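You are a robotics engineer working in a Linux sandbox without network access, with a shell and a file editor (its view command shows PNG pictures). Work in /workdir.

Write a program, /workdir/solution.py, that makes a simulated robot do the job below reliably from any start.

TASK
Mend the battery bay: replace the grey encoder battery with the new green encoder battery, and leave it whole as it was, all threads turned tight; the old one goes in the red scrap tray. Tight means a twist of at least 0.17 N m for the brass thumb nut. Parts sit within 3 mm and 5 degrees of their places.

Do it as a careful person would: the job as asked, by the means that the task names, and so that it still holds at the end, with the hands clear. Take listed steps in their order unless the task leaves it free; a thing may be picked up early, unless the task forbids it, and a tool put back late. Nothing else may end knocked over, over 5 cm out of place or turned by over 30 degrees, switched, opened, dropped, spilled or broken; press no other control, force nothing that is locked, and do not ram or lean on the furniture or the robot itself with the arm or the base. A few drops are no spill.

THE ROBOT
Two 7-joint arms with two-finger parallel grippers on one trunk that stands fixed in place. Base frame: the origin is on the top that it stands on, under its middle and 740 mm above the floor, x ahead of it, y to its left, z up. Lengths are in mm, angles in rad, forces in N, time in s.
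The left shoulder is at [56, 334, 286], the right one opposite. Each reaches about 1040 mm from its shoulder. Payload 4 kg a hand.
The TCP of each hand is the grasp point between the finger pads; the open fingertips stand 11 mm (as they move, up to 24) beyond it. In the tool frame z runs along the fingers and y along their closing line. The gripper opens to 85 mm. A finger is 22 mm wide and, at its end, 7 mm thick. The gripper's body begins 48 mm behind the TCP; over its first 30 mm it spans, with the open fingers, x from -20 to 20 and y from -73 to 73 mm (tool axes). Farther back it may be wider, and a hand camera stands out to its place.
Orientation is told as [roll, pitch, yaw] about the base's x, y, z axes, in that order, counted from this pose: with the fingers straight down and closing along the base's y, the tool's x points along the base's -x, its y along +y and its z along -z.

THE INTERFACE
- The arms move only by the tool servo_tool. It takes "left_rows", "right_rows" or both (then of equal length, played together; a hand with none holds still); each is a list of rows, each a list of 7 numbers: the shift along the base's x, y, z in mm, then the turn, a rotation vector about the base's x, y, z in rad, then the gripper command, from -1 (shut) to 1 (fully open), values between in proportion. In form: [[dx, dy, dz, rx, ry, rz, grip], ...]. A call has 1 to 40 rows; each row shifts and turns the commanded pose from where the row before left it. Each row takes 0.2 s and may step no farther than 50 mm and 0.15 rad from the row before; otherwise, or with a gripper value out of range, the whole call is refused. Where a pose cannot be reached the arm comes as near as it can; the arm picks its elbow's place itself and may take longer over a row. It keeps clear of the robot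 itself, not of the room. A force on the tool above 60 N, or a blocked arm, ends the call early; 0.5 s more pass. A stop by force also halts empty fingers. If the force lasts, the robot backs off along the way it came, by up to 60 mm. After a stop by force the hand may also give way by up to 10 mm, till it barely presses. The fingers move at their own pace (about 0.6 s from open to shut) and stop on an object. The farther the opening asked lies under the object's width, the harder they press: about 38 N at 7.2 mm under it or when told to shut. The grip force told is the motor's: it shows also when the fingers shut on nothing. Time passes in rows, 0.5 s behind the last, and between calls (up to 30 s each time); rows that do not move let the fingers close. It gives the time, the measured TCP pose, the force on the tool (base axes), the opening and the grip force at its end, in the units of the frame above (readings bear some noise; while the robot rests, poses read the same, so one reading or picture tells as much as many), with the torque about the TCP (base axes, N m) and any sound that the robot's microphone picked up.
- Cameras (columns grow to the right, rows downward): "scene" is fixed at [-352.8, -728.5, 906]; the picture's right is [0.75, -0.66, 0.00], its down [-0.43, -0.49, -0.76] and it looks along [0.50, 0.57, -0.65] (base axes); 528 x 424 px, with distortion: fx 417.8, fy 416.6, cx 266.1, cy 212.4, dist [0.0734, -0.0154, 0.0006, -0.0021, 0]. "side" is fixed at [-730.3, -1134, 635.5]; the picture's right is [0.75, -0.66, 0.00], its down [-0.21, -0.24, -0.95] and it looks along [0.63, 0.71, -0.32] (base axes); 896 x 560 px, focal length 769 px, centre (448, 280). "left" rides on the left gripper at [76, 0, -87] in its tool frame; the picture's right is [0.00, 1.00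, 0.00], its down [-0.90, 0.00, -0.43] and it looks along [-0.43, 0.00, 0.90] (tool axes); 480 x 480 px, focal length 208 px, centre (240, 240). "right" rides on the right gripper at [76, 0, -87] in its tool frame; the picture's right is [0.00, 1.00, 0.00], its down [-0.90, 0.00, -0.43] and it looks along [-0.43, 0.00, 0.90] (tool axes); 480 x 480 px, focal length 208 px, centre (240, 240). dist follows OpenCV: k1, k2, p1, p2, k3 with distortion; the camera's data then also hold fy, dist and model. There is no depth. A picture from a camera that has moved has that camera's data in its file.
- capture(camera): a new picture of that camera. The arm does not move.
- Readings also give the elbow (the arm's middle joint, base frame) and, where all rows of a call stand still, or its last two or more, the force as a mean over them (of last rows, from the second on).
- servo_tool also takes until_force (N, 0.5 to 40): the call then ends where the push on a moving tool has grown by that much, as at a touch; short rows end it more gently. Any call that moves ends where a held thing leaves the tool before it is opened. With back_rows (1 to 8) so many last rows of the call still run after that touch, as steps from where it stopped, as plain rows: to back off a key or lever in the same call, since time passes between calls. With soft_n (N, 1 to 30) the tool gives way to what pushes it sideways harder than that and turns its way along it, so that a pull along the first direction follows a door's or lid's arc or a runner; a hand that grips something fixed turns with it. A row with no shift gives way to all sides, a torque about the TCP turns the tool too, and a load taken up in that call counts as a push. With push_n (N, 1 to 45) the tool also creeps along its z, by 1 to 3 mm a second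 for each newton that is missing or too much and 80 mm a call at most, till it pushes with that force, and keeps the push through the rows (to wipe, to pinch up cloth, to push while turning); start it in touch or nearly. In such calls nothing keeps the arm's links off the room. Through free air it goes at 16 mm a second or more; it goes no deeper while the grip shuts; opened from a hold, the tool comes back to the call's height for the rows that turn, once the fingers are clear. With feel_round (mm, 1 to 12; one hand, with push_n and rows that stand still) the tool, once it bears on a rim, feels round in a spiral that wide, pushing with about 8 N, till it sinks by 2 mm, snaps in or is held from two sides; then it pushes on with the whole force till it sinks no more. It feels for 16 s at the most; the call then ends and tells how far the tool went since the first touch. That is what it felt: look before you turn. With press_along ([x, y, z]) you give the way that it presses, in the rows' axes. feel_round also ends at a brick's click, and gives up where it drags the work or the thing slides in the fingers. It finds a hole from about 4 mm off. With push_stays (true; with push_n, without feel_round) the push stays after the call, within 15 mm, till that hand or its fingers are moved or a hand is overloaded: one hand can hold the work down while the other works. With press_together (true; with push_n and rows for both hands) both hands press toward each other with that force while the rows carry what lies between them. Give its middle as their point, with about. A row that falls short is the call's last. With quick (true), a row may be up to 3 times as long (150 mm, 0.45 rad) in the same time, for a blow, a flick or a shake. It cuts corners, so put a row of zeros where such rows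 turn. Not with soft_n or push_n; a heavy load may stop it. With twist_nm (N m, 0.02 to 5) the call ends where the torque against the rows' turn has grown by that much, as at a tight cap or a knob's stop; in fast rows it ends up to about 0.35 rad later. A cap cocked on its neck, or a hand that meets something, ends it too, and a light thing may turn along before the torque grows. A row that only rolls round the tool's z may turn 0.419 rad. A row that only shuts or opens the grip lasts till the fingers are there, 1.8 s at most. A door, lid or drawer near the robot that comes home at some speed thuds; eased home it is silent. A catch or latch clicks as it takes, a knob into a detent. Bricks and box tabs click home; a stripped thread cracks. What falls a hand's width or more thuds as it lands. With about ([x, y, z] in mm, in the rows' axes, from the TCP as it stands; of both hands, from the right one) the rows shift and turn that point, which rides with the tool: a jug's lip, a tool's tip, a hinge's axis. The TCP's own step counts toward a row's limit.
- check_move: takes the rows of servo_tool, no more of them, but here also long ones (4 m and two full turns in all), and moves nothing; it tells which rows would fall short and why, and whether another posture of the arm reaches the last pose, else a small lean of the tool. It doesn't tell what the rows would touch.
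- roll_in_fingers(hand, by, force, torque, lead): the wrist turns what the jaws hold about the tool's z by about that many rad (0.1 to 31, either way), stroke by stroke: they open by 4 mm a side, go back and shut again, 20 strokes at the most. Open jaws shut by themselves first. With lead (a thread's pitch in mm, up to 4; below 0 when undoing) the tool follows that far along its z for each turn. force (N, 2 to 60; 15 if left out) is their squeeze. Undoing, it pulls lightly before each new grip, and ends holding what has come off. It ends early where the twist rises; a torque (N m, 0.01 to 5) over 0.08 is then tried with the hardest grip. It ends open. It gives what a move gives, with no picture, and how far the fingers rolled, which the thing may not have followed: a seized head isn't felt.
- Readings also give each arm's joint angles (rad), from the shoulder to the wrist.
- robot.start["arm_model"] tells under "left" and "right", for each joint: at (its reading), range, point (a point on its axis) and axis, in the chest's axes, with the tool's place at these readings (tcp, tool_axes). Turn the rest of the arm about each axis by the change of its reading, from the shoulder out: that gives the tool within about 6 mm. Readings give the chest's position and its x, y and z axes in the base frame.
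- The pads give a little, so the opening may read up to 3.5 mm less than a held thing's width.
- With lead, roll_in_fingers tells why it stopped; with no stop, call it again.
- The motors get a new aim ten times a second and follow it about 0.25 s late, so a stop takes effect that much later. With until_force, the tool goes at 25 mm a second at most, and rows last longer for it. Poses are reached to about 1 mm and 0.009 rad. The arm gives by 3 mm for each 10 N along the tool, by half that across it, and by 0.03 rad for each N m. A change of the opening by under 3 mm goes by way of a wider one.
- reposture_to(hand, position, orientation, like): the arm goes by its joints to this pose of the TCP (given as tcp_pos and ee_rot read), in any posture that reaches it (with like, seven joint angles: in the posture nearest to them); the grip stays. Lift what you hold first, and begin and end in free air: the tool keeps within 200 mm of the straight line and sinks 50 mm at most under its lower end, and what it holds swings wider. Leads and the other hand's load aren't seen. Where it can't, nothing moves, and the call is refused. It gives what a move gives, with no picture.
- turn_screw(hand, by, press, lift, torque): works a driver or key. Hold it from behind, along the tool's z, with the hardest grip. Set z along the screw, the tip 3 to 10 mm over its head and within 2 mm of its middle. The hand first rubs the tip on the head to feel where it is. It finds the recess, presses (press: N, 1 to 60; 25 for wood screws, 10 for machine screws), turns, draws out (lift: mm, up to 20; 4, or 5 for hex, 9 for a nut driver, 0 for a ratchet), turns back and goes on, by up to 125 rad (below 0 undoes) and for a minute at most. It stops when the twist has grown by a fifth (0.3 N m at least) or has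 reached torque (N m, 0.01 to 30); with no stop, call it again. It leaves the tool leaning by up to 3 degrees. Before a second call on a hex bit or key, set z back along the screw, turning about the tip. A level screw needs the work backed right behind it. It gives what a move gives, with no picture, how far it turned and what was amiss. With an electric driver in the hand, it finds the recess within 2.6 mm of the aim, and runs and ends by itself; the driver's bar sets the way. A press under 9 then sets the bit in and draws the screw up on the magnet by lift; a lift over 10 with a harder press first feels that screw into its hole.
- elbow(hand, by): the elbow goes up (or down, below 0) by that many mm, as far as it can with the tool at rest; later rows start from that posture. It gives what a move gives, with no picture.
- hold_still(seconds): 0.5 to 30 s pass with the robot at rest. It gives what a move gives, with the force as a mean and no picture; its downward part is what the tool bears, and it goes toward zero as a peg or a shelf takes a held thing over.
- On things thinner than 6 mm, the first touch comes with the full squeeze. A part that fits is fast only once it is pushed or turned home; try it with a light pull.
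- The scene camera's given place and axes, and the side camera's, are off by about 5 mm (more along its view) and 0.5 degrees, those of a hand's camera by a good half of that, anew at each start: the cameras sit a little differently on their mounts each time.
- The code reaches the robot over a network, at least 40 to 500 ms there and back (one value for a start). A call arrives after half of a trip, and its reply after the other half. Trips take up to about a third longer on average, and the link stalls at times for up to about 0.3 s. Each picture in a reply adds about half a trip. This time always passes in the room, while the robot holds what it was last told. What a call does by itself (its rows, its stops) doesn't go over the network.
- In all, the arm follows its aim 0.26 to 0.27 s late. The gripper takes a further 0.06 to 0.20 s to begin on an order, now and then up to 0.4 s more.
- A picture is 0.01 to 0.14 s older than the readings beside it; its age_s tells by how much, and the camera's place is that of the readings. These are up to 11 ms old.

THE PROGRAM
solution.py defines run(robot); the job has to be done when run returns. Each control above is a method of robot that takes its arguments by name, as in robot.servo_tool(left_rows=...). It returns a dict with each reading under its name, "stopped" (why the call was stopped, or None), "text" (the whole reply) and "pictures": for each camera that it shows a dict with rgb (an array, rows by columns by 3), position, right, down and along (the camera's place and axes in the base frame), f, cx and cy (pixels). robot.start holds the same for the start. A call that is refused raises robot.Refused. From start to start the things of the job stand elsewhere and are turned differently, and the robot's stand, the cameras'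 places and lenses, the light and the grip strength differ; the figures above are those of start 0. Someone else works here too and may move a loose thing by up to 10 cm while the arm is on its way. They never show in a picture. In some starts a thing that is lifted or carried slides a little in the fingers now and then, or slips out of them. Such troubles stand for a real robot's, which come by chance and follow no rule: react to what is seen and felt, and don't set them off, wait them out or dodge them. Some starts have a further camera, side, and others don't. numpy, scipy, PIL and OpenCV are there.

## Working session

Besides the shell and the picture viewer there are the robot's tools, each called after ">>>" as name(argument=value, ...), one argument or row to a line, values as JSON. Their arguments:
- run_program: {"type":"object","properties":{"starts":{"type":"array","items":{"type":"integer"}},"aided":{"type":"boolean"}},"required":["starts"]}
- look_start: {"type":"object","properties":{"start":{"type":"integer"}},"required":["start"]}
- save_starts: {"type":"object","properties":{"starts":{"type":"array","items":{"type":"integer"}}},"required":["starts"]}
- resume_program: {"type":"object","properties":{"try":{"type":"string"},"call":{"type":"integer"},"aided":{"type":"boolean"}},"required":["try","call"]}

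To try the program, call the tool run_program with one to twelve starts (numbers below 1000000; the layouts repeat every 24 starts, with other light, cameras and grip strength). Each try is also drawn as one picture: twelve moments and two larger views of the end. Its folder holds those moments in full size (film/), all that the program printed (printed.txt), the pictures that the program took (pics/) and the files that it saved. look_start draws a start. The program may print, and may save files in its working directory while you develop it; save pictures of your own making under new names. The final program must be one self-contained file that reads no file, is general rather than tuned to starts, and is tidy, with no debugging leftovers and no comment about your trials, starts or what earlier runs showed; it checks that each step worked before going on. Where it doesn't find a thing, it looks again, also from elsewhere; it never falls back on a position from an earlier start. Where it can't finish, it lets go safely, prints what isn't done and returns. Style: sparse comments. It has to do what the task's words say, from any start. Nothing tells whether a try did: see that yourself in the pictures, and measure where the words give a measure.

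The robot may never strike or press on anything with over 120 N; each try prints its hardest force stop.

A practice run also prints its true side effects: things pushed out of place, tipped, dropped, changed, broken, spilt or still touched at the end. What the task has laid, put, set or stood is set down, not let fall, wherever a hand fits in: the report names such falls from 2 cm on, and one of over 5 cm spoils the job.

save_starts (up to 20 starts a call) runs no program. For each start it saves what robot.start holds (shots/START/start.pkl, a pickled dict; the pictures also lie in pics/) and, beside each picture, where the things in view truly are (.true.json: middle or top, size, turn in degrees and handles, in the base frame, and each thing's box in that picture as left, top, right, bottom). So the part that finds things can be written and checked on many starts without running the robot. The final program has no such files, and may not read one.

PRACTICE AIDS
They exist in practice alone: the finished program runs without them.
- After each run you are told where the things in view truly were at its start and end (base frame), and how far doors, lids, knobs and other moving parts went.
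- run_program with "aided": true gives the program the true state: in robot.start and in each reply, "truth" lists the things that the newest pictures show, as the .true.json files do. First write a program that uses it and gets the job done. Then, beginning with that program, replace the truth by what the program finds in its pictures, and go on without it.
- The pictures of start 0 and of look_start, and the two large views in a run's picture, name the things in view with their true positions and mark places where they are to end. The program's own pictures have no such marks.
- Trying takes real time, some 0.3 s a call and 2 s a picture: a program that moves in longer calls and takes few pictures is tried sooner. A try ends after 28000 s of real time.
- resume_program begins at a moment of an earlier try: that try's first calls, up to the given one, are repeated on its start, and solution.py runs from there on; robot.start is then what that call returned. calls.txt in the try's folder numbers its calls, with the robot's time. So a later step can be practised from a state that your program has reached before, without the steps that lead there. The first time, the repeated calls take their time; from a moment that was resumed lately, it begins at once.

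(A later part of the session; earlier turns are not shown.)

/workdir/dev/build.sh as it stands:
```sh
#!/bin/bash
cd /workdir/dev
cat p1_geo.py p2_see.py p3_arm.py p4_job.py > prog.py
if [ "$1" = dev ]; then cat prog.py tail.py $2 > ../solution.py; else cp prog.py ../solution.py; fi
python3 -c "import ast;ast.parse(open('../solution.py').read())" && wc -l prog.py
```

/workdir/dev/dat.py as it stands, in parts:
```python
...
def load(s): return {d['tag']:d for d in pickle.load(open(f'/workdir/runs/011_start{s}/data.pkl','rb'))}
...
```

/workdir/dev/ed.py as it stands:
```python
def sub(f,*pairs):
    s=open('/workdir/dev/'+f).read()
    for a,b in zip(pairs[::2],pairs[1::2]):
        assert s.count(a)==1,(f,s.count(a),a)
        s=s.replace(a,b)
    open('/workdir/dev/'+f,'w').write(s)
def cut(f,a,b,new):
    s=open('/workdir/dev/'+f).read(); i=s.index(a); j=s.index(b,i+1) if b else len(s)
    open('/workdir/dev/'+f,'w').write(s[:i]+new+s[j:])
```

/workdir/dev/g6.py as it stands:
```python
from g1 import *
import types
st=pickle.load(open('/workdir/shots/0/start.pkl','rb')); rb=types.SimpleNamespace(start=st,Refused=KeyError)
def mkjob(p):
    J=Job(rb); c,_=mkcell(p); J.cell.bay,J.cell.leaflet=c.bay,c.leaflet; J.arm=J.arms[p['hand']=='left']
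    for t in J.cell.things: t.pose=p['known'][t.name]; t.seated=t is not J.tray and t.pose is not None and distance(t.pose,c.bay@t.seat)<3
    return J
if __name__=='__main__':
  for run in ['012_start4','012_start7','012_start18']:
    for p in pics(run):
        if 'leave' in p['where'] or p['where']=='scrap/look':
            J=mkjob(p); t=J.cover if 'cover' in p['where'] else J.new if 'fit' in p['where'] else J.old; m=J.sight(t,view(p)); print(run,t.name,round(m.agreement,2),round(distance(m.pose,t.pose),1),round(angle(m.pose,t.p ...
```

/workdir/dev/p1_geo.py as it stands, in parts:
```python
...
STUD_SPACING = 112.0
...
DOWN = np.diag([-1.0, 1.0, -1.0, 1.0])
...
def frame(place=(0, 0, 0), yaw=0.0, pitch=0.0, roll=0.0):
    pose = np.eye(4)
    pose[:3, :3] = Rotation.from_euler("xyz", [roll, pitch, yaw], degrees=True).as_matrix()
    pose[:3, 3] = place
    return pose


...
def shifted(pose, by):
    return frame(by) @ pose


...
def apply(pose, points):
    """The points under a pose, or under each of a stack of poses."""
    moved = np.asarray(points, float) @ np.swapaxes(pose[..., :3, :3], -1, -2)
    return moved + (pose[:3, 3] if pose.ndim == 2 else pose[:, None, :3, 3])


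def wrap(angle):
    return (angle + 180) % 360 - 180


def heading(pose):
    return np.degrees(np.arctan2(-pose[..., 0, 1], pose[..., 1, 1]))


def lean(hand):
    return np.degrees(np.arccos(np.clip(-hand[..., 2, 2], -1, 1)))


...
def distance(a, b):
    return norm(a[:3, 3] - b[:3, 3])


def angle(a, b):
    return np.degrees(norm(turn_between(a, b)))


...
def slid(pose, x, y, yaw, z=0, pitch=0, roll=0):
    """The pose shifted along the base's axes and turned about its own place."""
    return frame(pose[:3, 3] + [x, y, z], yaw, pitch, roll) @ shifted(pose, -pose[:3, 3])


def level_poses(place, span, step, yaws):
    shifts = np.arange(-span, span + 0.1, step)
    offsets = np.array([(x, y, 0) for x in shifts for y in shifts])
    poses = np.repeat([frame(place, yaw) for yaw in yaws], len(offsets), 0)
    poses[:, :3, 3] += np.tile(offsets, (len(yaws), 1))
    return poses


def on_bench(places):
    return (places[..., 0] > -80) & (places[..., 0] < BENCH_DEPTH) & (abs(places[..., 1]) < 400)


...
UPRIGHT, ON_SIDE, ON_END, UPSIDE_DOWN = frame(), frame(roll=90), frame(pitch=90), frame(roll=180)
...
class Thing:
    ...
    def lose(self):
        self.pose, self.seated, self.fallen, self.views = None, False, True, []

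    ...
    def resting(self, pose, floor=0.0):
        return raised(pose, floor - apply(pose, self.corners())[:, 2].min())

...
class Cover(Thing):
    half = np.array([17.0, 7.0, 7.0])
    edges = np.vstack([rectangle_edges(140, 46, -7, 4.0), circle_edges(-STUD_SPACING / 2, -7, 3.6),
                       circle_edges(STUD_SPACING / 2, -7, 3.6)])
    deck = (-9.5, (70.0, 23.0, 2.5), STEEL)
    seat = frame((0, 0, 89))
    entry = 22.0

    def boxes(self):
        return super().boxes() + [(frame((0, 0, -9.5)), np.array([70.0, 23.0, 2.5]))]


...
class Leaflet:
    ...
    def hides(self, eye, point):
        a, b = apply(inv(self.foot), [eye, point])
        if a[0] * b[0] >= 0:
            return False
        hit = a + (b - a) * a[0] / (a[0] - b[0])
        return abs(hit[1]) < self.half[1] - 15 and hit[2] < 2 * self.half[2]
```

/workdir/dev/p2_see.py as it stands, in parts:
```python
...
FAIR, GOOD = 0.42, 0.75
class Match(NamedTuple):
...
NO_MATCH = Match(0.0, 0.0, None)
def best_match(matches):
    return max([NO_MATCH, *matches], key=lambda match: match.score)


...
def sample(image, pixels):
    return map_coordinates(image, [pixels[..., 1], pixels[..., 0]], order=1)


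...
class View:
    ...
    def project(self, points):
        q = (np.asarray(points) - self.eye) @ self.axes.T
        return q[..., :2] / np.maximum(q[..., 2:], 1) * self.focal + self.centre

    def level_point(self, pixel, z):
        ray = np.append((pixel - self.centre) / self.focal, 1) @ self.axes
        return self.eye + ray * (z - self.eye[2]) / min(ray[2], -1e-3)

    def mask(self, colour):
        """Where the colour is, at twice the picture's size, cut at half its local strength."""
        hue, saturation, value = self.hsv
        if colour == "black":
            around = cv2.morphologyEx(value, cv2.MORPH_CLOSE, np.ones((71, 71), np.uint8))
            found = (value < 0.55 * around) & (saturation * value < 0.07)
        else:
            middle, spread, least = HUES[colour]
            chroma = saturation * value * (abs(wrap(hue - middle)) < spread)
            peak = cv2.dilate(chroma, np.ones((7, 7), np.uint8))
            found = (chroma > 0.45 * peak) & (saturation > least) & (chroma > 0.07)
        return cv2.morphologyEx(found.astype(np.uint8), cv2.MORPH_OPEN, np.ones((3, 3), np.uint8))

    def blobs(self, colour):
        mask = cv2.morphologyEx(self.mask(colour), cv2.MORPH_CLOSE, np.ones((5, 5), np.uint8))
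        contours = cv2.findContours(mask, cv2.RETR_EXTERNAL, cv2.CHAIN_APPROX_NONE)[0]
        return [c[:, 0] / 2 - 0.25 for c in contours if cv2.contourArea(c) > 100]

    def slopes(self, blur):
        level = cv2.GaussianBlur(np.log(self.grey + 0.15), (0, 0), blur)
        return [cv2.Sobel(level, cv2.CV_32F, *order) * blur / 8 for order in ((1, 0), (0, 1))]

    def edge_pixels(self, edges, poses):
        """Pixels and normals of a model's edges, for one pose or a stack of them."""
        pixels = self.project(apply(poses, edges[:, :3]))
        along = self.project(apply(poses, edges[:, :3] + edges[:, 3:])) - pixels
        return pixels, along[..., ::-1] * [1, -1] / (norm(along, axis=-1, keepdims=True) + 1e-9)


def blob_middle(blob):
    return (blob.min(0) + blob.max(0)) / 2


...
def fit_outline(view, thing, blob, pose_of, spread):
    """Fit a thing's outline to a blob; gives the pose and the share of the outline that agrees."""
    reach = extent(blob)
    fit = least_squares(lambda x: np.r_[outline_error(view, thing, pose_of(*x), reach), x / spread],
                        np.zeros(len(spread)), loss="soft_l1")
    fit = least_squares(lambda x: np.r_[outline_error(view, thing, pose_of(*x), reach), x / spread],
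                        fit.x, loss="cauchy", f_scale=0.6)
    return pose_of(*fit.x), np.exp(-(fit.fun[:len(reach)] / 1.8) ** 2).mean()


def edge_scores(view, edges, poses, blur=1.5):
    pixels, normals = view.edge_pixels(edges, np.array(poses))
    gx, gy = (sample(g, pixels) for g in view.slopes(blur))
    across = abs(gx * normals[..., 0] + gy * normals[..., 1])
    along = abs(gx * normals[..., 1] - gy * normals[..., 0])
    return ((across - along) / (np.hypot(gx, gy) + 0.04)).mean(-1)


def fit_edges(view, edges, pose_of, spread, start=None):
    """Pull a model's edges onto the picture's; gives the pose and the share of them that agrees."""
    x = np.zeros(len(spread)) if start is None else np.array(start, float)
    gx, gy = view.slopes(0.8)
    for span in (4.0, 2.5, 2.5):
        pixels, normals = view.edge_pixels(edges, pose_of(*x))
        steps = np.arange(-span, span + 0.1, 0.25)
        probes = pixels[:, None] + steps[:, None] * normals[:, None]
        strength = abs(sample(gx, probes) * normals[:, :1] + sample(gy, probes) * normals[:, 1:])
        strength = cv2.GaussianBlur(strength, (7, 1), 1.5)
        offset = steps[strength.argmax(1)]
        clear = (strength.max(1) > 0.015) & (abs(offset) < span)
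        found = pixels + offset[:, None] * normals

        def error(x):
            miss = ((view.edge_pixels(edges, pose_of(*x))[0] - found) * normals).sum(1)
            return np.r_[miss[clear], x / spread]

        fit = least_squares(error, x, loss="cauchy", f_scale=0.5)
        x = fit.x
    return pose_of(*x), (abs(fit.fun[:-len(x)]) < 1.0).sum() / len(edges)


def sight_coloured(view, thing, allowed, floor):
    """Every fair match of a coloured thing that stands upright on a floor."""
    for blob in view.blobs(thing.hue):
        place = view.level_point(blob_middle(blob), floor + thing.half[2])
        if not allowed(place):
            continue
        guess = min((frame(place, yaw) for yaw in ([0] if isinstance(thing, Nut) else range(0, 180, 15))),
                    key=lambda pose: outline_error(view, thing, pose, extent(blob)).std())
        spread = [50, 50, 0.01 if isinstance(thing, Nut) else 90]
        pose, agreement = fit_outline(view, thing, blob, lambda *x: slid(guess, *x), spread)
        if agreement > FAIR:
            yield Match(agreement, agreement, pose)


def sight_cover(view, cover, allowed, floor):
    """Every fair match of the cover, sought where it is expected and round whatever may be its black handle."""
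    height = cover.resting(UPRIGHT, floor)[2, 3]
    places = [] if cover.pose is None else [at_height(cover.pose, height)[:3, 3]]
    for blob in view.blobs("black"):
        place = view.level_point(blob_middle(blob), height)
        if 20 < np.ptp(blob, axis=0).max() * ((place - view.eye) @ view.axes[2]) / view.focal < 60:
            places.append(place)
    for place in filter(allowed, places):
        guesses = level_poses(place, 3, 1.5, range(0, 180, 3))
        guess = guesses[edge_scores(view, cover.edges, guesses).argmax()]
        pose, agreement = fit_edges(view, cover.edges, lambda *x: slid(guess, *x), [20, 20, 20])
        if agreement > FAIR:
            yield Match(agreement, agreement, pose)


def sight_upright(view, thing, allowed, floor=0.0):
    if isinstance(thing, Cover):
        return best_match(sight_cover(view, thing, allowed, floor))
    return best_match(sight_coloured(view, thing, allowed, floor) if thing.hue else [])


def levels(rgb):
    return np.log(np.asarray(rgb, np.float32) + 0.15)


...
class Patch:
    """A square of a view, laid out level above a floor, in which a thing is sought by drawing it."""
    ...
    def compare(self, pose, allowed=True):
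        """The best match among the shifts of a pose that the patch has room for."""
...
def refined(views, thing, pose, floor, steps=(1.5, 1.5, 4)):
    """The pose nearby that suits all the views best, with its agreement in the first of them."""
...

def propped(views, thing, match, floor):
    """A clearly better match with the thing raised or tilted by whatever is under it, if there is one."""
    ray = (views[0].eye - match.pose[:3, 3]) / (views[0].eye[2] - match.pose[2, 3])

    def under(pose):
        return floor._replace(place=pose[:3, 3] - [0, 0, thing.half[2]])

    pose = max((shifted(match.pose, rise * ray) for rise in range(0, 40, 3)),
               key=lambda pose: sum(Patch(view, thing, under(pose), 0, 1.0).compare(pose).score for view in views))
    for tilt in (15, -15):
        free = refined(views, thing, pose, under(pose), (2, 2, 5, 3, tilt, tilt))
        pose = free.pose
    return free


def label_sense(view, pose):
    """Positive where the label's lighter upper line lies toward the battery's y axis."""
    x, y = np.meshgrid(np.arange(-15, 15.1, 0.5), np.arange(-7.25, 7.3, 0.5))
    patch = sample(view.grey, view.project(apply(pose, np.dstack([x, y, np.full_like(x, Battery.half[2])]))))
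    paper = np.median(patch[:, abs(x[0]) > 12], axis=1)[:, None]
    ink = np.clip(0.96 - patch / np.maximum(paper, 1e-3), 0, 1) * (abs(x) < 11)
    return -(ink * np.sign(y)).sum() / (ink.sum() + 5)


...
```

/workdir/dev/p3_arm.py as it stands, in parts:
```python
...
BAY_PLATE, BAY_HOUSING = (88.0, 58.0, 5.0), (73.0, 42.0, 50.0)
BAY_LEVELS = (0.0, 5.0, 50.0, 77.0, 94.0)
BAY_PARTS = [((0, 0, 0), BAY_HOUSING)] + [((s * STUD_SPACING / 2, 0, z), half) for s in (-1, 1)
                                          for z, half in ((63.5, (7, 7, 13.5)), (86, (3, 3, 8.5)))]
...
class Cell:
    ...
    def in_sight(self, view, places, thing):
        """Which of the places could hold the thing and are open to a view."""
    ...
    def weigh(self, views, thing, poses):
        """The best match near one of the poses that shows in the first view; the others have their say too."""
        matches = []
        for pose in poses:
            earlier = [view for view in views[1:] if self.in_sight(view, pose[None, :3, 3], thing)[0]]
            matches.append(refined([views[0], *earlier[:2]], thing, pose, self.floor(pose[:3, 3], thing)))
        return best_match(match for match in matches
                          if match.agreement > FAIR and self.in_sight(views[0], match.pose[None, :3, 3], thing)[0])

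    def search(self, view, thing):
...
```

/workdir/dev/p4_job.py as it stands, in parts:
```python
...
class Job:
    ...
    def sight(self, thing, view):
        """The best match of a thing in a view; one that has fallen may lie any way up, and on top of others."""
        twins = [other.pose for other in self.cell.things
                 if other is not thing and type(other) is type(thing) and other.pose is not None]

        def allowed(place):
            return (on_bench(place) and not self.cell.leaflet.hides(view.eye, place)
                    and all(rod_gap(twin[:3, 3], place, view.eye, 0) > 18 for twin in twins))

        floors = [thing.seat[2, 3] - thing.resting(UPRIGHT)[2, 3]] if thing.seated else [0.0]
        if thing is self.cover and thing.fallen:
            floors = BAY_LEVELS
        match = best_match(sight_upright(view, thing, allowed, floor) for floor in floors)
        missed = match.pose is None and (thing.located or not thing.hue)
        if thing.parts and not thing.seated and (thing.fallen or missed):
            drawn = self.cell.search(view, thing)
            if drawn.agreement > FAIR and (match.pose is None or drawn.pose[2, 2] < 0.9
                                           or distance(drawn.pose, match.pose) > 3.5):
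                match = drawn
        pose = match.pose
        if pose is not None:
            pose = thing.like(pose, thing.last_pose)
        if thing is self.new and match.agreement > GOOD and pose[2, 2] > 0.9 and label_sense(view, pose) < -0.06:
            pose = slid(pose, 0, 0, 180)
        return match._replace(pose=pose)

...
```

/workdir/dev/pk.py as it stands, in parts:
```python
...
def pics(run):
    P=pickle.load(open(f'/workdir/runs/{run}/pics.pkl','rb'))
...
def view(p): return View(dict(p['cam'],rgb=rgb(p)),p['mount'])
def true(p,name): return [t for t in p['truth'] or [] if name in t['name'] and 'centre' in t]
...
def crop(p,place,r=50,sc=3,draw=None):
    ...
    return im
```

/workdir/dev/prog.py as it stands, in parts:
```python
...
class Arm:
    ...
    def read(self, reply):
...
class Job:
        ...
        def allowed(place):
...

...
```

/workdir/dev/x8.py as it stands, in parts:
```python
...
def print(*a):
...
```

```bash
cd /workdir/dev; export OMP_NUM_THREADS=1; python3 - <<'E'
from ed import *
cut('p2_see.py','def propped(','def label_sense','''def propped(views, thing, match, floor):
    """The match, or a clearly better one with the thing raised or tilted by whatever is under it."""
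    def under(pose):
        return floor._replace(place=pose[:3, 3] - [0, 0, thing.half[2]])

    ray = views[0].eye - match.pose[:3, 3]
    pose = max((shifted(match.pose, rise * ray / ray[2]) for rise in range(0, 40, 3)),
               key=lambda pose: sum(Patch(view, thing, under(pose), 0, 1.0).compare(pose).score for view in views))
    free = best_match(refined(views, thing, pose, under(pose), (2, 2, 5, 3, tilt, tilt)) for tilt in (20, -20))
    differs = distance(free.pose, match.pose) > 4.5 or angle(free.pose, match.pose) > 11
    return free if differs and free.score > 1.1 * match.score else match


''')
sub('p3_arm.py','''        matches = []
        for pose in poses:
            earlier = [view for view in views[1:] if self.in_sight(view, pose[None, :3, 3], thing)[0]]
            matches.append(refined([views[0], *earlier[:2]], thing, pose, self.floor(pose[:3, 3], thing)))
        return best_match(match for match in matches
                          if match.agreement > FAIR and self.in_sight(views[0], match.pose[None, :3, 3], thing)[0])
''','''        best = NO_MATCH, [], None
        for pose in poses:
            floor = self.floor(pose[:3, 3], thing)
            earlier = [view for view in views[1:] if self.in_sight(view, pose[None, :3, 3], thing)[0]]
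            chosen = views[:1] + sorted(earlier, key=lambda view: -norm(view.eye - views[0].eye))[:2]
            match = refined(chosen, thing, thing.resting(pose, floor.place[2]), floor)
            if match.agreement > FAIR and self.in_sight(views[0], match.pose[None, :3, 3], thing)[0]:
                best = max(best, (match, chosen, floor), key=lambda found: found[0].score)
        match, chosen, floor = best
        may_tilt = thing.fallen and isinstance(thing, Battery) and len(chosen) > 1
        return propped(chosen, thing, match, floor) if may_tilt else match
''')
sub('p2_see.py','''    def blobs(self, colour):''','''    def blobs(self, colour, least_area=25):''','''cv2.contourArea(c) > 100]''','''cv2.contourArea(c) > 4 * least_area]''')
sub('p2_see.py','''def sight_upright(''','''def cover_guesses(view, allowed):
    """Stacks of poses that a fallen cover may have, going by dark spots that may be its handle or its holes."""
    holes = []
    for blob in view.blobs("black", 6):
        ray = view.level_point(blob_middle(blob), 0) - view.eye
        size = np.ptp(blob, axis=0).max() * (ray @ view.axes[2]) / view.focal
        places = [view.eye + ray * (1 + z / ray[2]) for z in range(12, 110, 7)]
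        if size < 20 and allowed(places[0]):
            holes.append(ray)
        elif 22 < size < 70 and allowed(places[0]):
            yield np.vstack([frame(place) @ Cover.tilts for place in places])
    for a, b in itertools.combinations(holes, 2):
        place = view.eye + (a + b) / 2 * STUD_SPACING / norm(a - b)
        if 8 < place[2] < 110:
            yaw = np.degrees(np.arctan2(b[1] - a[1], b[0] - a[0]))
            yield np.array([frame(place, yaw, 0, roll) for roll in range(110, 251, 10)]) @ frame((0, 0, 12))


def sight_fallen_cover(view, cover, allowed):
    """Every fair match of the cover, lying any way."""
    for guesses in cover_guesses(view, allowed):
        edges = cover.edges - [0, 0, 5 * (guesses[0, 2, 2] < 0), 0, 0, 0]
        guess = guesses[edge_scores(view, edges, guesses, 2.0).argmax()]
        pose, agreement = fit_edges(view, edges, lambda *x: slid(guess, *x), [20] * 6)
        if agreement > FAIR:
            yield Match(agreement, agreement, pose)


def sight_upright(''')
sub('p1_geo.py','''    deck = (-9.5,''','''    tilts = np.array([frame((0, 0, 0), *turns)
                      for turns in itertools.product(range(0, 360, 4), (0, 20, -20), (0, 30, 60))])
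    deck = (-9.5,''')
E
./build.sh dev; cat > b4.py <<'E'
from g6 import *
import time
CASES=pickle.load(open('tilt.pkl','rb'))
for i,(run,k,t,P) in enumerate(CASES):
    if k!='cover' or i%2!=int(sys.argv[1]): continue
    J=mkjob(P[0]); th=J.cover; th.lose(); c=np.array(t['centre']); out=[]; t0=time.time()
    for p in P:
        v=view(p); M=sorted(sight_fallen_cover(v,th,lambda q:on_bench(q) and not J.cell.leaflet.hides(v.eye,q)),key=lambda m:-m.score)
        e=lambda m:norm(apply(m.pose,[0,0,-2.5])-c)
        T=[m for m in M if e(m)<15][:1]; F=[m for m in M if e(m)>=15][:1]
        out.append('['+' '.join([f"{m.agreement:.2f} e{e(m):.0f} t{lean(m.pose@DOWN):.0f}" for m in T]+[f"F{m.agreement:.2f}" for m in F])+']')
    print(i,f"t{t['tilt']} z{c[2]:.0f}",*out,f'{(time.time()-t0)/len(P):.0f}s',flush=True)
E
python3 b4.py 0 > /tmp/o0 & python3 b4.py 1 > /tmp/o1; wait; cat /tmp/o0 /tmp/o1 | sort -n
```

```text
1617 prog.py
0 t180 z10 [0.62 e3 t178 F0.47] [0.86 e3 t177 F0.57] [0.97 e5 t177 F0.47] [F0.51] [F0.57] [] [F0.58] 3s
3 t180 z10 [0.75 e11 t177 F0.52] [F0.93] [0.60 e2 t178] [0.74 e3 t175 F0.89] [0.95 e4 t177] [0.95 e5 t177 F0.84] [] 4s
6 t180 z10 [F0.59] [0.82 e1 t178 F0.87] [0.71 e5 t177 F0.66] [F0.70] [F0.62] [F0.77] [F0.86] 3s
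9 t0 z10 [0.97 e5 t2 F0.44] [0.97 e5 t2 F0.58] [0.93 e4 t4 F0.68] [0.99 e7 t3 F0.72] [0.94 e9 t2 F0.63] [0.73 e12 t5 F0.82] [F0.75] 3s
12 t139 z12 [F0.62] [F0.53] [F0.58] [F0.79] [F0.93] [F0.49] [F0.55] 2s
15 t75 z25 [F0.50] [F0.66] [F0.59] [F0.43] [F0.69] [F0.45] [] 3s
18 t175 z10 [0.95 e3 t176 F0.62] [F0.94] [0.95 e3 t179 F0.62] [0.74 e2 t179 F0.62] [F0.46] [] [F0.95] 3s
21 t174 z10 [0.88 e3 t175 F0.84] [0.74 e3 t176 F0.81] [0.81 e5 t170 F0.47] [F0.61] [0.80 e2 t177 F0.51] [F0.51] [0.89 e2 t173 F0.84] 3s
24 t139 z12 [0.90 e3 t142 F0.70] [0.82 e2 t143 F0.75] [0.91 e3 t139 F0.46] [0.82 e4 t142 F0.66] [F0.74] [F0.50] [F0.68] [F0.83] 3s
25 t180 z10 [F0.53] [F1.00] [0.90 e4 t180 F0.60] [F0.86] [0.92 e3 t177 F0.48] [F0.70] [0.80 e3 t178 F0.56] [F0.69] 3s
```

```bash
cd /workdir/dev; export OMP_NUM_THREADS=1; python3 - <<'E'
from ed import *
sub('p2_see.py','''        edges = cover.edges - [0, 0, 5 * (guesses[0, 2, 2] < 0), 0, 0, 0]
''','''        overturned = guesses[0, 2, 2] < 0
        edges = cover.edges - [0, 0, 5 * overturned, 0, 0, 0]
''','''[20] * 6)
        if agreement > FAIR:
''','''[20] * 6)
        left, middle, right = sample(view.grey, view.project(apply(pose, [(x, 0, -9) for x in (-40, 0, 40)])))
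        if agreement > FAIR and overturned == (middle > 0.65 * min(left, right)):
''')
E
./build.sh dev; python3 - <<'E'
s=open('b4.py').read()
s=s.replace("        out.append(","""        for m in F:
            if m.agreement>.62: IM.append(cv2.resize(crop(p,m.pose[:3,3],90,2,apply(m.pose,th.edges[:,:3])),(200,200))); cv2.putText(IM[-1],f"{i} {m.agreement:.2f} t{lean(m.pose@DOWN):.0f} z{m.pose[2,3]:.0f}",(2,12),0,.45,(255,255,0),1)
        out.append(""").replace("for i,(run","IM=[]\nfor i,(run")+"pickle.dump(IM,open('/tmp/im'+sys.argv[1],'wb'))\n"
open('b4.py','w').write(s)
E
cat > b4.sh <<'E'
python3 b4.py 0 > /tmp/o0 & python3 b4.py 1 > /tmp/o1; wait; cat /tmp/o0 /tmp/o1 | sort -n
python3 -c "
import pickle,cv2,numpy as np
I=(pickle.load(open('/tmp/im0','rb'))+pickle.load(open('/tmp/im1','rb')))[:18]; I+=[np.zeros((200,200,3),np.uint8)]*(-len(I)%6 or 6*(not I))
cv2.imwrite('/tmp/a.png',np.vstack([np.hstack(I[i:i+6]) for i in range(0,len(I),6)])[:,:,::-1])"
E
bash b4.sh
```

```text
1619 prog.py
0 t180 z10 [0.62 e3 t178 F0.47] [0.86 e3 t177 F0.57] [0.97 e5 t177 F0.46] [F0.49] [F0.57] [] [F0.49] 2s
3 t180 z10 [0.75 e11 t177] [] [0.60 e2 t178] [0.74 e3 t175 F0.43] [0.95 e4 t177] [0.95 e5 t177 F0.50] [] 3s
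6 t180 z10 [F0.45] [0.82 e1 t178] [0.71 e5 t177] [] [F0.44] [] [] 2s
9 t0 z10 [0.97 e5 t2 F0.43] [0.97 e5 t2] [0.93 e4 t4 F0.45] [0.99 e7 t3 F0.72] [0.94 e9 t2 F0.55] [0.73 e12 t5] [F0.75] 3s
12 t139 z12 [F0.51] [F0.49] [] [] [] [F0.49] [] 2s
15 t75 z25 [] [F0.66] [] [] [] [F0.45] [] 2s
18 t175 z10 [0.95 e3 t176 F0.46] [F0.42] [0.95 e3 t179 F0.43] [0.74 e2 t179 F0.62] [] [] [F0.95] 3s
21 t174 z10 [0.88 e3 t175 F0.51] [0.74 e3 t176 F0.44] [0.81 e5 t170] [F0.61] [0.80 e2 t177 F0.47] [F0.48] [0.89 e2 t173 F0.44] 3s
24 t139 z12 [0.90 e3 t142] [0.82 e2 t143 F0.66] [0.91 e3 t139] [0.82 e4 t142] [F0.42] [F0.50] [] [F0.74] 2s
25 t180 z10 [] [F0.46] [0.90 e4 t180 F0.55] [] [0.92 e3 t177] [F0.70] [0.80 e3 t178 F0.56] [] 3s
```

View /tmp/a.png

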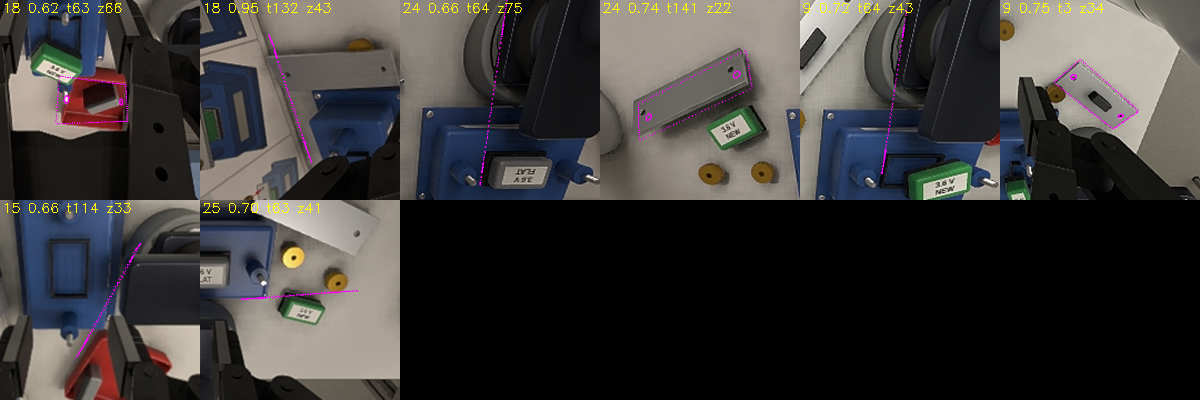

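```bash
cd /workdir/dev; export OMP_NUM_THREADS=1; python3 - <<'E'
from ed import *
cut('p2_see.py','def cover_guesses(','def sight_upright','''def cover_guesses(view, cover, allowed):
    """Stacks of poses that a fallen cover may have, going by dark spots that may be its handle or a hole."""
    if cover.located:
        yield cover.pose @ level_poses((0, 0, 0), 3, 1.5, (-2, 0, 2))
    for blob in view.blobs("black", 6):
        place = view.level_point(blob_middle(blob), 12)
        size = view.size_of(blob, place)
        if size < 70 and allowed(place):
            turns, highest = (cover.about_handle, 110) if size > 20 else (cover.about_hole, 35)
            yield np.vstack([frame(view.level_point(blob_middle(blob), z)) @ turns for z in range(12, highest, 7)])


def sight_fallen_cover(view, cover, allowed):
    """Every fair match of the cover, lying any way."""
    for guesses in cover_guesses(view, cover, allowed):
        overturned = guesses[0, 2, 2] < 0
        edges = cover.edges - [0, 0, 5 * overturned, 0, 0, 0]
        eyes = apply(inv(guesses), [view.eye])[:, 0]
        facing = eyes[:, 2] * (-1 if overturned else 1) > 0.45 * norm(eyes, axis=1)
        if not facing.any():
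            continue
        guess = guesses[facing][edge_scores(view, edges, guesses[facing], 2.0).argmax()]
        pose, agreement = fit_edges(view, edges, lambda *x: slid(guess, *x), [20, 20, 20, 3, 3, 3])
        if distance(pose, cover.resting(pose)) < 12:
            guess = pose
            pose, agreement = fit_edges(view, edges, lambda *x: cover.resting(slid(guess, *x)), [20, 20, 20, 3, 3, 3])
        left, middle, right = sample(view.grey, view.project(apply(pose, [(x, 0, -9) for x in (-40, 0, 40)])))
        if agreement > 0.55 and overturned == (middle > 0.65 * min(left, right)):
            yield Match(agreement, agreement, pose)


''')
sub('p2_see.py','''    def mask(self, colour):''','''    def size_of(self, blob, place):
        return np.ptp(blob, axis=0).max() * ((place - self.eye) @ self.axes[2]) / self.focal

    def mask(self, colour):''','''np.ptp(blob, axis=0).max() * ((place - view.eye) @ view.axes[2]) / view.focal < 60''','''view.size_of(blob, place) < 60''')
cut('p1_geo.py','    tilts = np.array(','    deck = (-9.5','''    about_handle = tilted_poses((0, 20, -20), (0, 30, 60))
    about_hole = tilted_poses((0,), range(140, 221, 20)) @ frame((STUD_SPACING / 2, 0, 12))
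''')
sub('p1_geo.py','''def on_bench(''','''def tilted_poses(pitches, rolls):
    return np.array([frame((0, 0, 0), *turns) for turns in itertools.product(range(0, 360, 3), pitches, rolls)])


def on_bench(''')
E
./build.sh dev; bash b4.sh
```

```text
1627 prog.py
0 t180 z10 [] [0.76 e4 t171] [0.86 e2 t172] [0.79 e2 t179] [0.73 e3 t175] [0.93 e1 t177] [0.93 e2 t177] 3s
3 t180 z10 [0.72 e5 t176] [0.80 e3 t180] [0.60 e2 t178] [0.67 e4 t175] [0.79 e1 t177] [0.95 e1 t175] [0.93 e1 t179] 4s
6 t180 z10 [0.80 e1 t178] [0.82 e1 t179] [0.70 e4 t177] [0.78 e3 t167] [0.83 e1 t176] [] [] 3s
9 t0 z10 [0.83 e2 t3] [0.87 e2 t3] [0.77 e3 t4] [0.79 e1 t1] [0.93 e1 t0] [0.72 e7 t6] [F0.74] 4s
12 t139 z12 [0.76 e1 t140] [0.76 e3 t133] [0.72 e1 t140 F0.59] [] [] [] [0.89 e2 t138] 3s
15 t75 z25 [] [F0.59] [] [] [F1.00] [] [] 3s
18 t175 z10 [0.96 e2 t178] [0.95 e2 t177] [0.84 e2 t177] [0.73 e1 t176 F0.55] [0.70 e3 t169] [0.86 e2 t174] [] 3s
21 t174 z10 [0.78 e2 t177] [0.72 e3 t177] [0.81 e2 t173] [] [0.79 e2 t178] [0.96 e2 t176] [0.88 e2 t173] 4s
24 t139 z12 [0.86 e0 t140] [0.80 e2 t143] [0.87 e2 t139] [0.78 e1 t140 F0.55] [F0.60] [] [] [0.55 e7 t144] 3s
25 t180 z10 [0.59 e3 t173] [] [0.86 e1 t178] [0.82 e3 t179] [0.88 e1 t180] [0.86 e2 t179] [0.74 e2 t178 F0.61] [0.78 e2 t178 F0.60] 4s
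```

```bash
cd /workdir/dev; export OMP_NUM_THREADS=1; python3 - <<'E'
from ed import *
cut('p2_see.py','def sight_cover(','def levels(','''def cover_guesses(view, cover, allowed):
    """Stacks of poses for the cover: where it is expected, and round dark spots that may be its handle or a hole."""
    if cover.located:
        yield cover.pose @ level_poses((0, 0, 0), 3, 1.5, range(-6, 7, 3))
    for blob in view.blobs("black", 6):
        places = [view.level_point(blob_middle(blob), z) for z in range(12, 110, 7)]
        size = np.ptp(blob, axis=0).max() * ((places[0] - view.eye) @ view.axes[2]) / view.focal
        if 20 < size < 70 and allowed(places[0]):
            yield level_poses(places[0], 3, 1.5, range(0, 180, 3))
        if cover.fallen and size < 70 and allowed(places[0]):
            turns, count = (cover.about_handle, None) if size > 20 else (cover.about_hole, 4)
            yield np.vstack([frame(place) @ turns for place in places[:count]])


def sight_cover(view, cover, allowed, floor):
    """Every fair match of the cover, by the edges of the face that it turns upward."""
    def facing(poses):
        eyes = apply(inv(poses), [view.eye])[..., 0, :]
        return eyes[..., 2] * np.sign(poses[..., 2, 2]) > 0.45 * norm(eyes, axis=-1)

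    for guesses in cover_guesses(view, cover, allowed):
        overturned, spread = guesses[0, 2, 2] < 0, [20, 20, 20, 5, 5, 5]
        edges = cover.edges - [0, 0, 5 * overturned, 0, 0, 0]
        pose = guesses[(edge_scores(view, edges, guesses) * facing(guesses)).argmax()]
        if cover.fallen:
            pose, agreement = fit_edges(view, edges, lambda *x: slid(pose, *x), spread)
        if not cover.fallen or distance(pose, cover.resting(pose, floor)) < 12:
            if lean(pose @ DOWN) < 7:
                pose, spread = frame(pose[:3, 3], heading(pose)), spread[:3]
            pose, agreement = fit_edges(view, edges, lambda *x: cover.resting(slid(pose, *x), floor), spread)
        shades = sample(view.grey, view.project(apply(pose, [(x, 0, -9) for x in (0, -40, 40)])))
        if agreement > FAIR + 0.15 * cover.fallen and facing(pose) and overturned == (shades[0] > shades.max() / 2):
            yield Match(agreement, agreement, pose)


''')
sub('p2_see.py','''    for blob in view.blobs(thing.hue):
''','''    for blob in view.blobs(thing.hue) if thing.hue else []:
''','''def edge_scores(view, edges, poses, blur=1.5):
    pixels, normals = view.edge_pixels(edges, np.array(poses))
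    gx, gy = (sample(g, pixels) for g in view.slopes(blur))''','''def edge_scores(view, edges, poses):
    pixels, normals = view.edge_pixels(edges, poses)
    gx, gy = (sample(g, pixels) for g in view.slopes(1.7))''','''def fit_edges(view, edges, pose_of, spread, start=None):''','''def fit_edges(view, edges, pose_of, spread):''','''np.zeros(len(spread)) if start is None else np.array(start, float)''','''np.zeros(len(spread))''')
cut('p4_job.py','        floors = [thing.seat','        missed =','''        floor = thing.seat[2, 3] - thing.resting(UPRIGHT)[2, 3] if thing.seated else 0.0
        match = best_match((sight_cover if thing is self.cover else sight_coloured)(view, thing, allowed, floor))
''')
sub('p3_arm.py','''BAY_LEVELS = (0.0, 5.0, 50.0, 77.0, 94.0)
''','')
E
./build.sh dev; sed -i 's/sight_fallen_cover(v,th,lambda q:on_bench(q) and not J.cell.leaflet.hides(v.eye,q))/sight_cover(v,th,lambda q:on_bench(q) and not J.cell.leaflet.hides(v.eye,q),0)/' b4.py; bash b4.sh
cat > b5.py <<'E'
from g6 import *
fallen=int(sys.argv[1]); E=[]
for f in sorted(glob.glob('/workdir/runs/02[56]*/pics.pkl')):
  run=f.split('/')[-2]
  for p in pics(run):
    w=p['where']
    if p['bay'] is None or p['leaflet'] is None or p['load'] or not (w.startswith(('take_off','fit_cover')) and 'look_round' not in w): continue
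    J=mkjob(p); t=true(p,'battery cover'); J.cover.fallen=bool(fallen)
    if not t or J.cover.pose is None: continue
    m=J.sight(J.cover,view(p)); t=t[0]
    if m.pose is None: print('MISS',run,p['n'],w[-20:]); continue
    e=[m.agreement,norm((m.pose[:3,3]-t['centre'])[:2]),abs(m.pose[2,3]-2.5-t['centre'][2]),abs(wrap(2*(heading(m.pose)-t['yaw']))/2),lean(m.pose@DOWN)]; E.append(e)
    if max(e[1:])>3: print(run,p['n'],w[-20:],np.round(e,1))
print(fallen,len(E),np.percentile(E,[0,50,95],axis=0).round(2).tolist())
E
python3 b5.py 0 > /tmp/o0 & python3 b5.py 1 > /tmp/o1; wait; cat /tmp/o0 /tmp/o1
```

```text
1606 prog.py
0 t180 z10 [] [0.72 e3 t173] [0.86 e2 t172] [0.77 e2 t178] [0.71 e3 t175] [0.97 e1 t176] [0.93 e2 t177] 5s
3 t180 z10 [0.72 e5 t176] [0.82 e3 t180] [0.61 e2 t178] [0.66 e4 t175] [0.86 e1 t177] [0.91 e1 t175] [0.93 e1 t179] 7s
6 t180 z10 [0.80 e1 t178] [0.82 e1 t179] [0.72 e3 t177] [0.77 e3 t167] [0.82 e1 t176] [] [] 5s
9 t0 z10 [0.93 e2 t0] [0.95 e2 t0] [0.70 e2 t0] [0.91 e1 t0] [0.93 e1 t0 F0.57] [0.58 e1 t0] [F0.76] 7s
12 t139 z12 [0.76 e1 t139] [0.76 e3 t133] [0.72 e1 t140] [] [] [] [0.89 e2 t137] 6s
15 t75 z25 [] [] [] [] [] [] [] 5s
18 t175 z10 [0.96 e2 t178] [0.94 e2 t177] [0.84 e2 t177] [0.76 e1 t176 F0.63] [0.74 e2 t170] [0.84 e2 t174] [] 6s
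21 t174 z10 [0.79 e2 t177] [0.72 e3 t177] [0.82 e2 t173] [] [0.78 e2 t178] [0.97 e1 t179] [0.86 e2 t173] 7s
24 t139 z12 [0.86 e0 t140] [0.80 e2 t143] [0.88 e2 t139] [0.79 e1 t140 F0.61] [] [] [] [] 6s
25 t180 z10 [] [] [0.85 e1 t178] [0.79 e3 t179] [0.86 e1 t180] [0.86 e2 t179] [0.74 e2 t178] [0.79 e2 t178] 7s
Still running in the background as job /tmp/bash_jobs.1000/aeee910bb0e1 (pid 9752).
```

```bash
cd /workdir/dev; n=$(grep -n "too near" ../runs/028_start12/log.txt | head -1 | cut -d: -f1); sed -n "$((n-14)),$((n+8))p" ../runs/028_start12/log.txt | sed -E 's/ F .* w / w /; s/<lambda>\/_drop\///' | cut -c1-170; cat /tmp/o0 /tmp/o1
```

```text
## Setback: the left hand fell short of its goal
234 t570 L travel/glide/move p 113.9,-2.5,150.8 r -0.2,-0.3,54.4 q -0.2,0.1,0.8,0.7 e110 w 52.0 
235 t574 L travel/glide/move p 110.6,179.8,153.5 r 0.1,0.0,53.9 q -0.7,-0.1,0.7,1.2 e14 w 52.0  left hand out of reach, approached as far as the arm can: row 7 (row 7: jo
## Setback: the left hand fell short of its goal
236 t576 L travel/glide/tuck/swing p 110.8,179.8,153.5 r 0.1,0.0,53.9 q -0.7,-0.1,0.7,1.1 e19 w 52.0 
237 t577 L travel/glide/tuck/swing p 110.7,179.8,153.5 r 0.1,0.0,53.9 q -0.7,-0.1,0.7,1.1 e19 w 52.0 
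238 t578 L travel/glide/tuck/swing p 110.7,179.8,153.5 r 0.1,0.0,53.9 q -0.7,-0.1,0.7,1.1 e19 w 52.0 
239 t580 L travel/glide/move p 114.6,-0.6,152.0 r 0.2,-0.1,54.0 q -0.7,0.3,0.8,0.4 e166 w 52.0 
240 t583 L travel/glide/tuck/swing p 114.7,-0.9,151.9 r 0.3,-0.3,54.1 q -0.0,0.0,0.8,0.8 e92 w 52.0 
241 t587 L travel/glide/move p 109.5,183.8,153.3 r 0.0,-0.1,54.1 q -1.9,0.6,0.8,0.2 e218 w 52.0  left hand out of reach, approached as far as the arm can: row 7 (row 7: j
## Setback: the left hand fell short of its goal
242 travel/glide/tuck/swing REFUSED it found no way there; nothing moved {'hand': 'left', 'position': [109.5, 183.8, 153.3], 'orientation': [0.0, -0.0020000000000000018, 
243 t589 L travel/glide/tuck/swing p 109.4,183.3,153.5 r 0.0,-0.1,54.0 q -1.9,0.6,0.8,0.2 e219 w 52.0 
244 t590 L travel/glide/tuck/swing p 109.4,183.3,153.4 r 0.0,-0.1,54.0 q -1.9,0.6,0.8,0.2 e219 w 52.0 
## Setback: the left elbow is too near the wall
245 travel/glide/tuck/swing REFUSED it found no way there; nothing moved {'hand': 'left', 'position': [109.4, 183.3, 153.4], 'orientation': [-1.1102230246251565e-16, -0.0
246 t592 L travel/glide/tuck/swing p 109.4,183.3,153.5 r 0.0,-0.1,54.0 q -1.9,0.6,0.8,0.2 e219 w 52.0 
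247 t593 L travel/glide/tuck/swing p 109.4,183.3,153.5 r 0.0,-0.1,54.0 q -1.9,0.6,0.8,0.2 e219 w 52.0 
## Setback: the left elbow is too near the wall
248 travel/glide/tuck/swing REFUSED it found no way there; nothing moved {'hand': 'left', 'position': [109.4, 183.3, 153.5], 'orientation': [-1.1102230246251565e-16, -0.0
249 travel/glide/tuck/swing REFUSED it found no way there; nothing moved {'hand': 'left', 'position': [109.4, 183.3, 153.5], 'orientation': [-1.1102230246251565e-16, -0.0
250 t595 L travel/glide/tuck/swing p 109.4,183.3,153.4 r 0.0,-0.1,54.0 q -1.9,0.6,0.8,0.2 e219 w 52.0 
## Setback: the left elbow is too near the wall
0 88 [[0.49, 0.14, 0.5, 0.01, 0.0], [0.73, 0.68, 0.5, 0.35, 0.0], [0.91, 1.54, 0.5, 1.0, 0.0]]
```

```bash
cd /workdir/dev; ls; cat /tmp/o1 | tail -20; wc -l p*.py; cat build.sh
```

```text
b1.py
b2.py
b3.py
b4.py
b4.sh
b5.py
build.sh
d1.py
dat.py
dr.sh
e1.py
e2.py
e3.py
e4.py
e5.py
e6.py
e7.py
e8.py
ed.py
f1.py
f2.py
f3.py
f4.py
fl.py
fl.sh
g1.py
g10.py
g2.py
g3.py
g4.py
g5.py
g6.py
lg.sh
lib0.py
mont.py
mounts.pkl
n1.py
n2.py
n3.py
n4.py
n5.py
n6.py
n7.py
n8.py
n9.py
old1
old2
old3
old4
oldprog.py
p1_geo.py
p2_see.py
p3_arm.py
p4_job.py
pk.py
prog.py
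r1.py
r2.py
r3.py
r4.py
r5.py
s1.py
s2.py
s3.py
s4.py
sl.sh
slips.py
t1.py
t10.py
t11.py
t12.py
t13.py
t14.py
t2.py
t3.py
t4.py
t5.py
t6.py
t7.py
t8.py
t9.py
tail.py
tilt.pkl
v0.py
x1.py
x2.py
x3.py
x4.py
x5.py
x6.py
x7.py
x8.py
x9.py
   379 p1_geo.py
   359 p2_see.py
   380 p3_arm.py
   488 p4_job.py
    19 pk.py
  1606 prog.py
  3231 total
#!/bin/bash
cd /workdir/dev
cat p1_geo.py p2_see.py p3_arm.py p4_job.py > prog.py
if [ "$1" = dev ]; then cat prog.py tail.py $2 > ../solution.py; else cp prog.py ../solution.py; fi
python3 -c "import ast;ast.parse(open('../solution.py').read())" && wc -l prog.py
```

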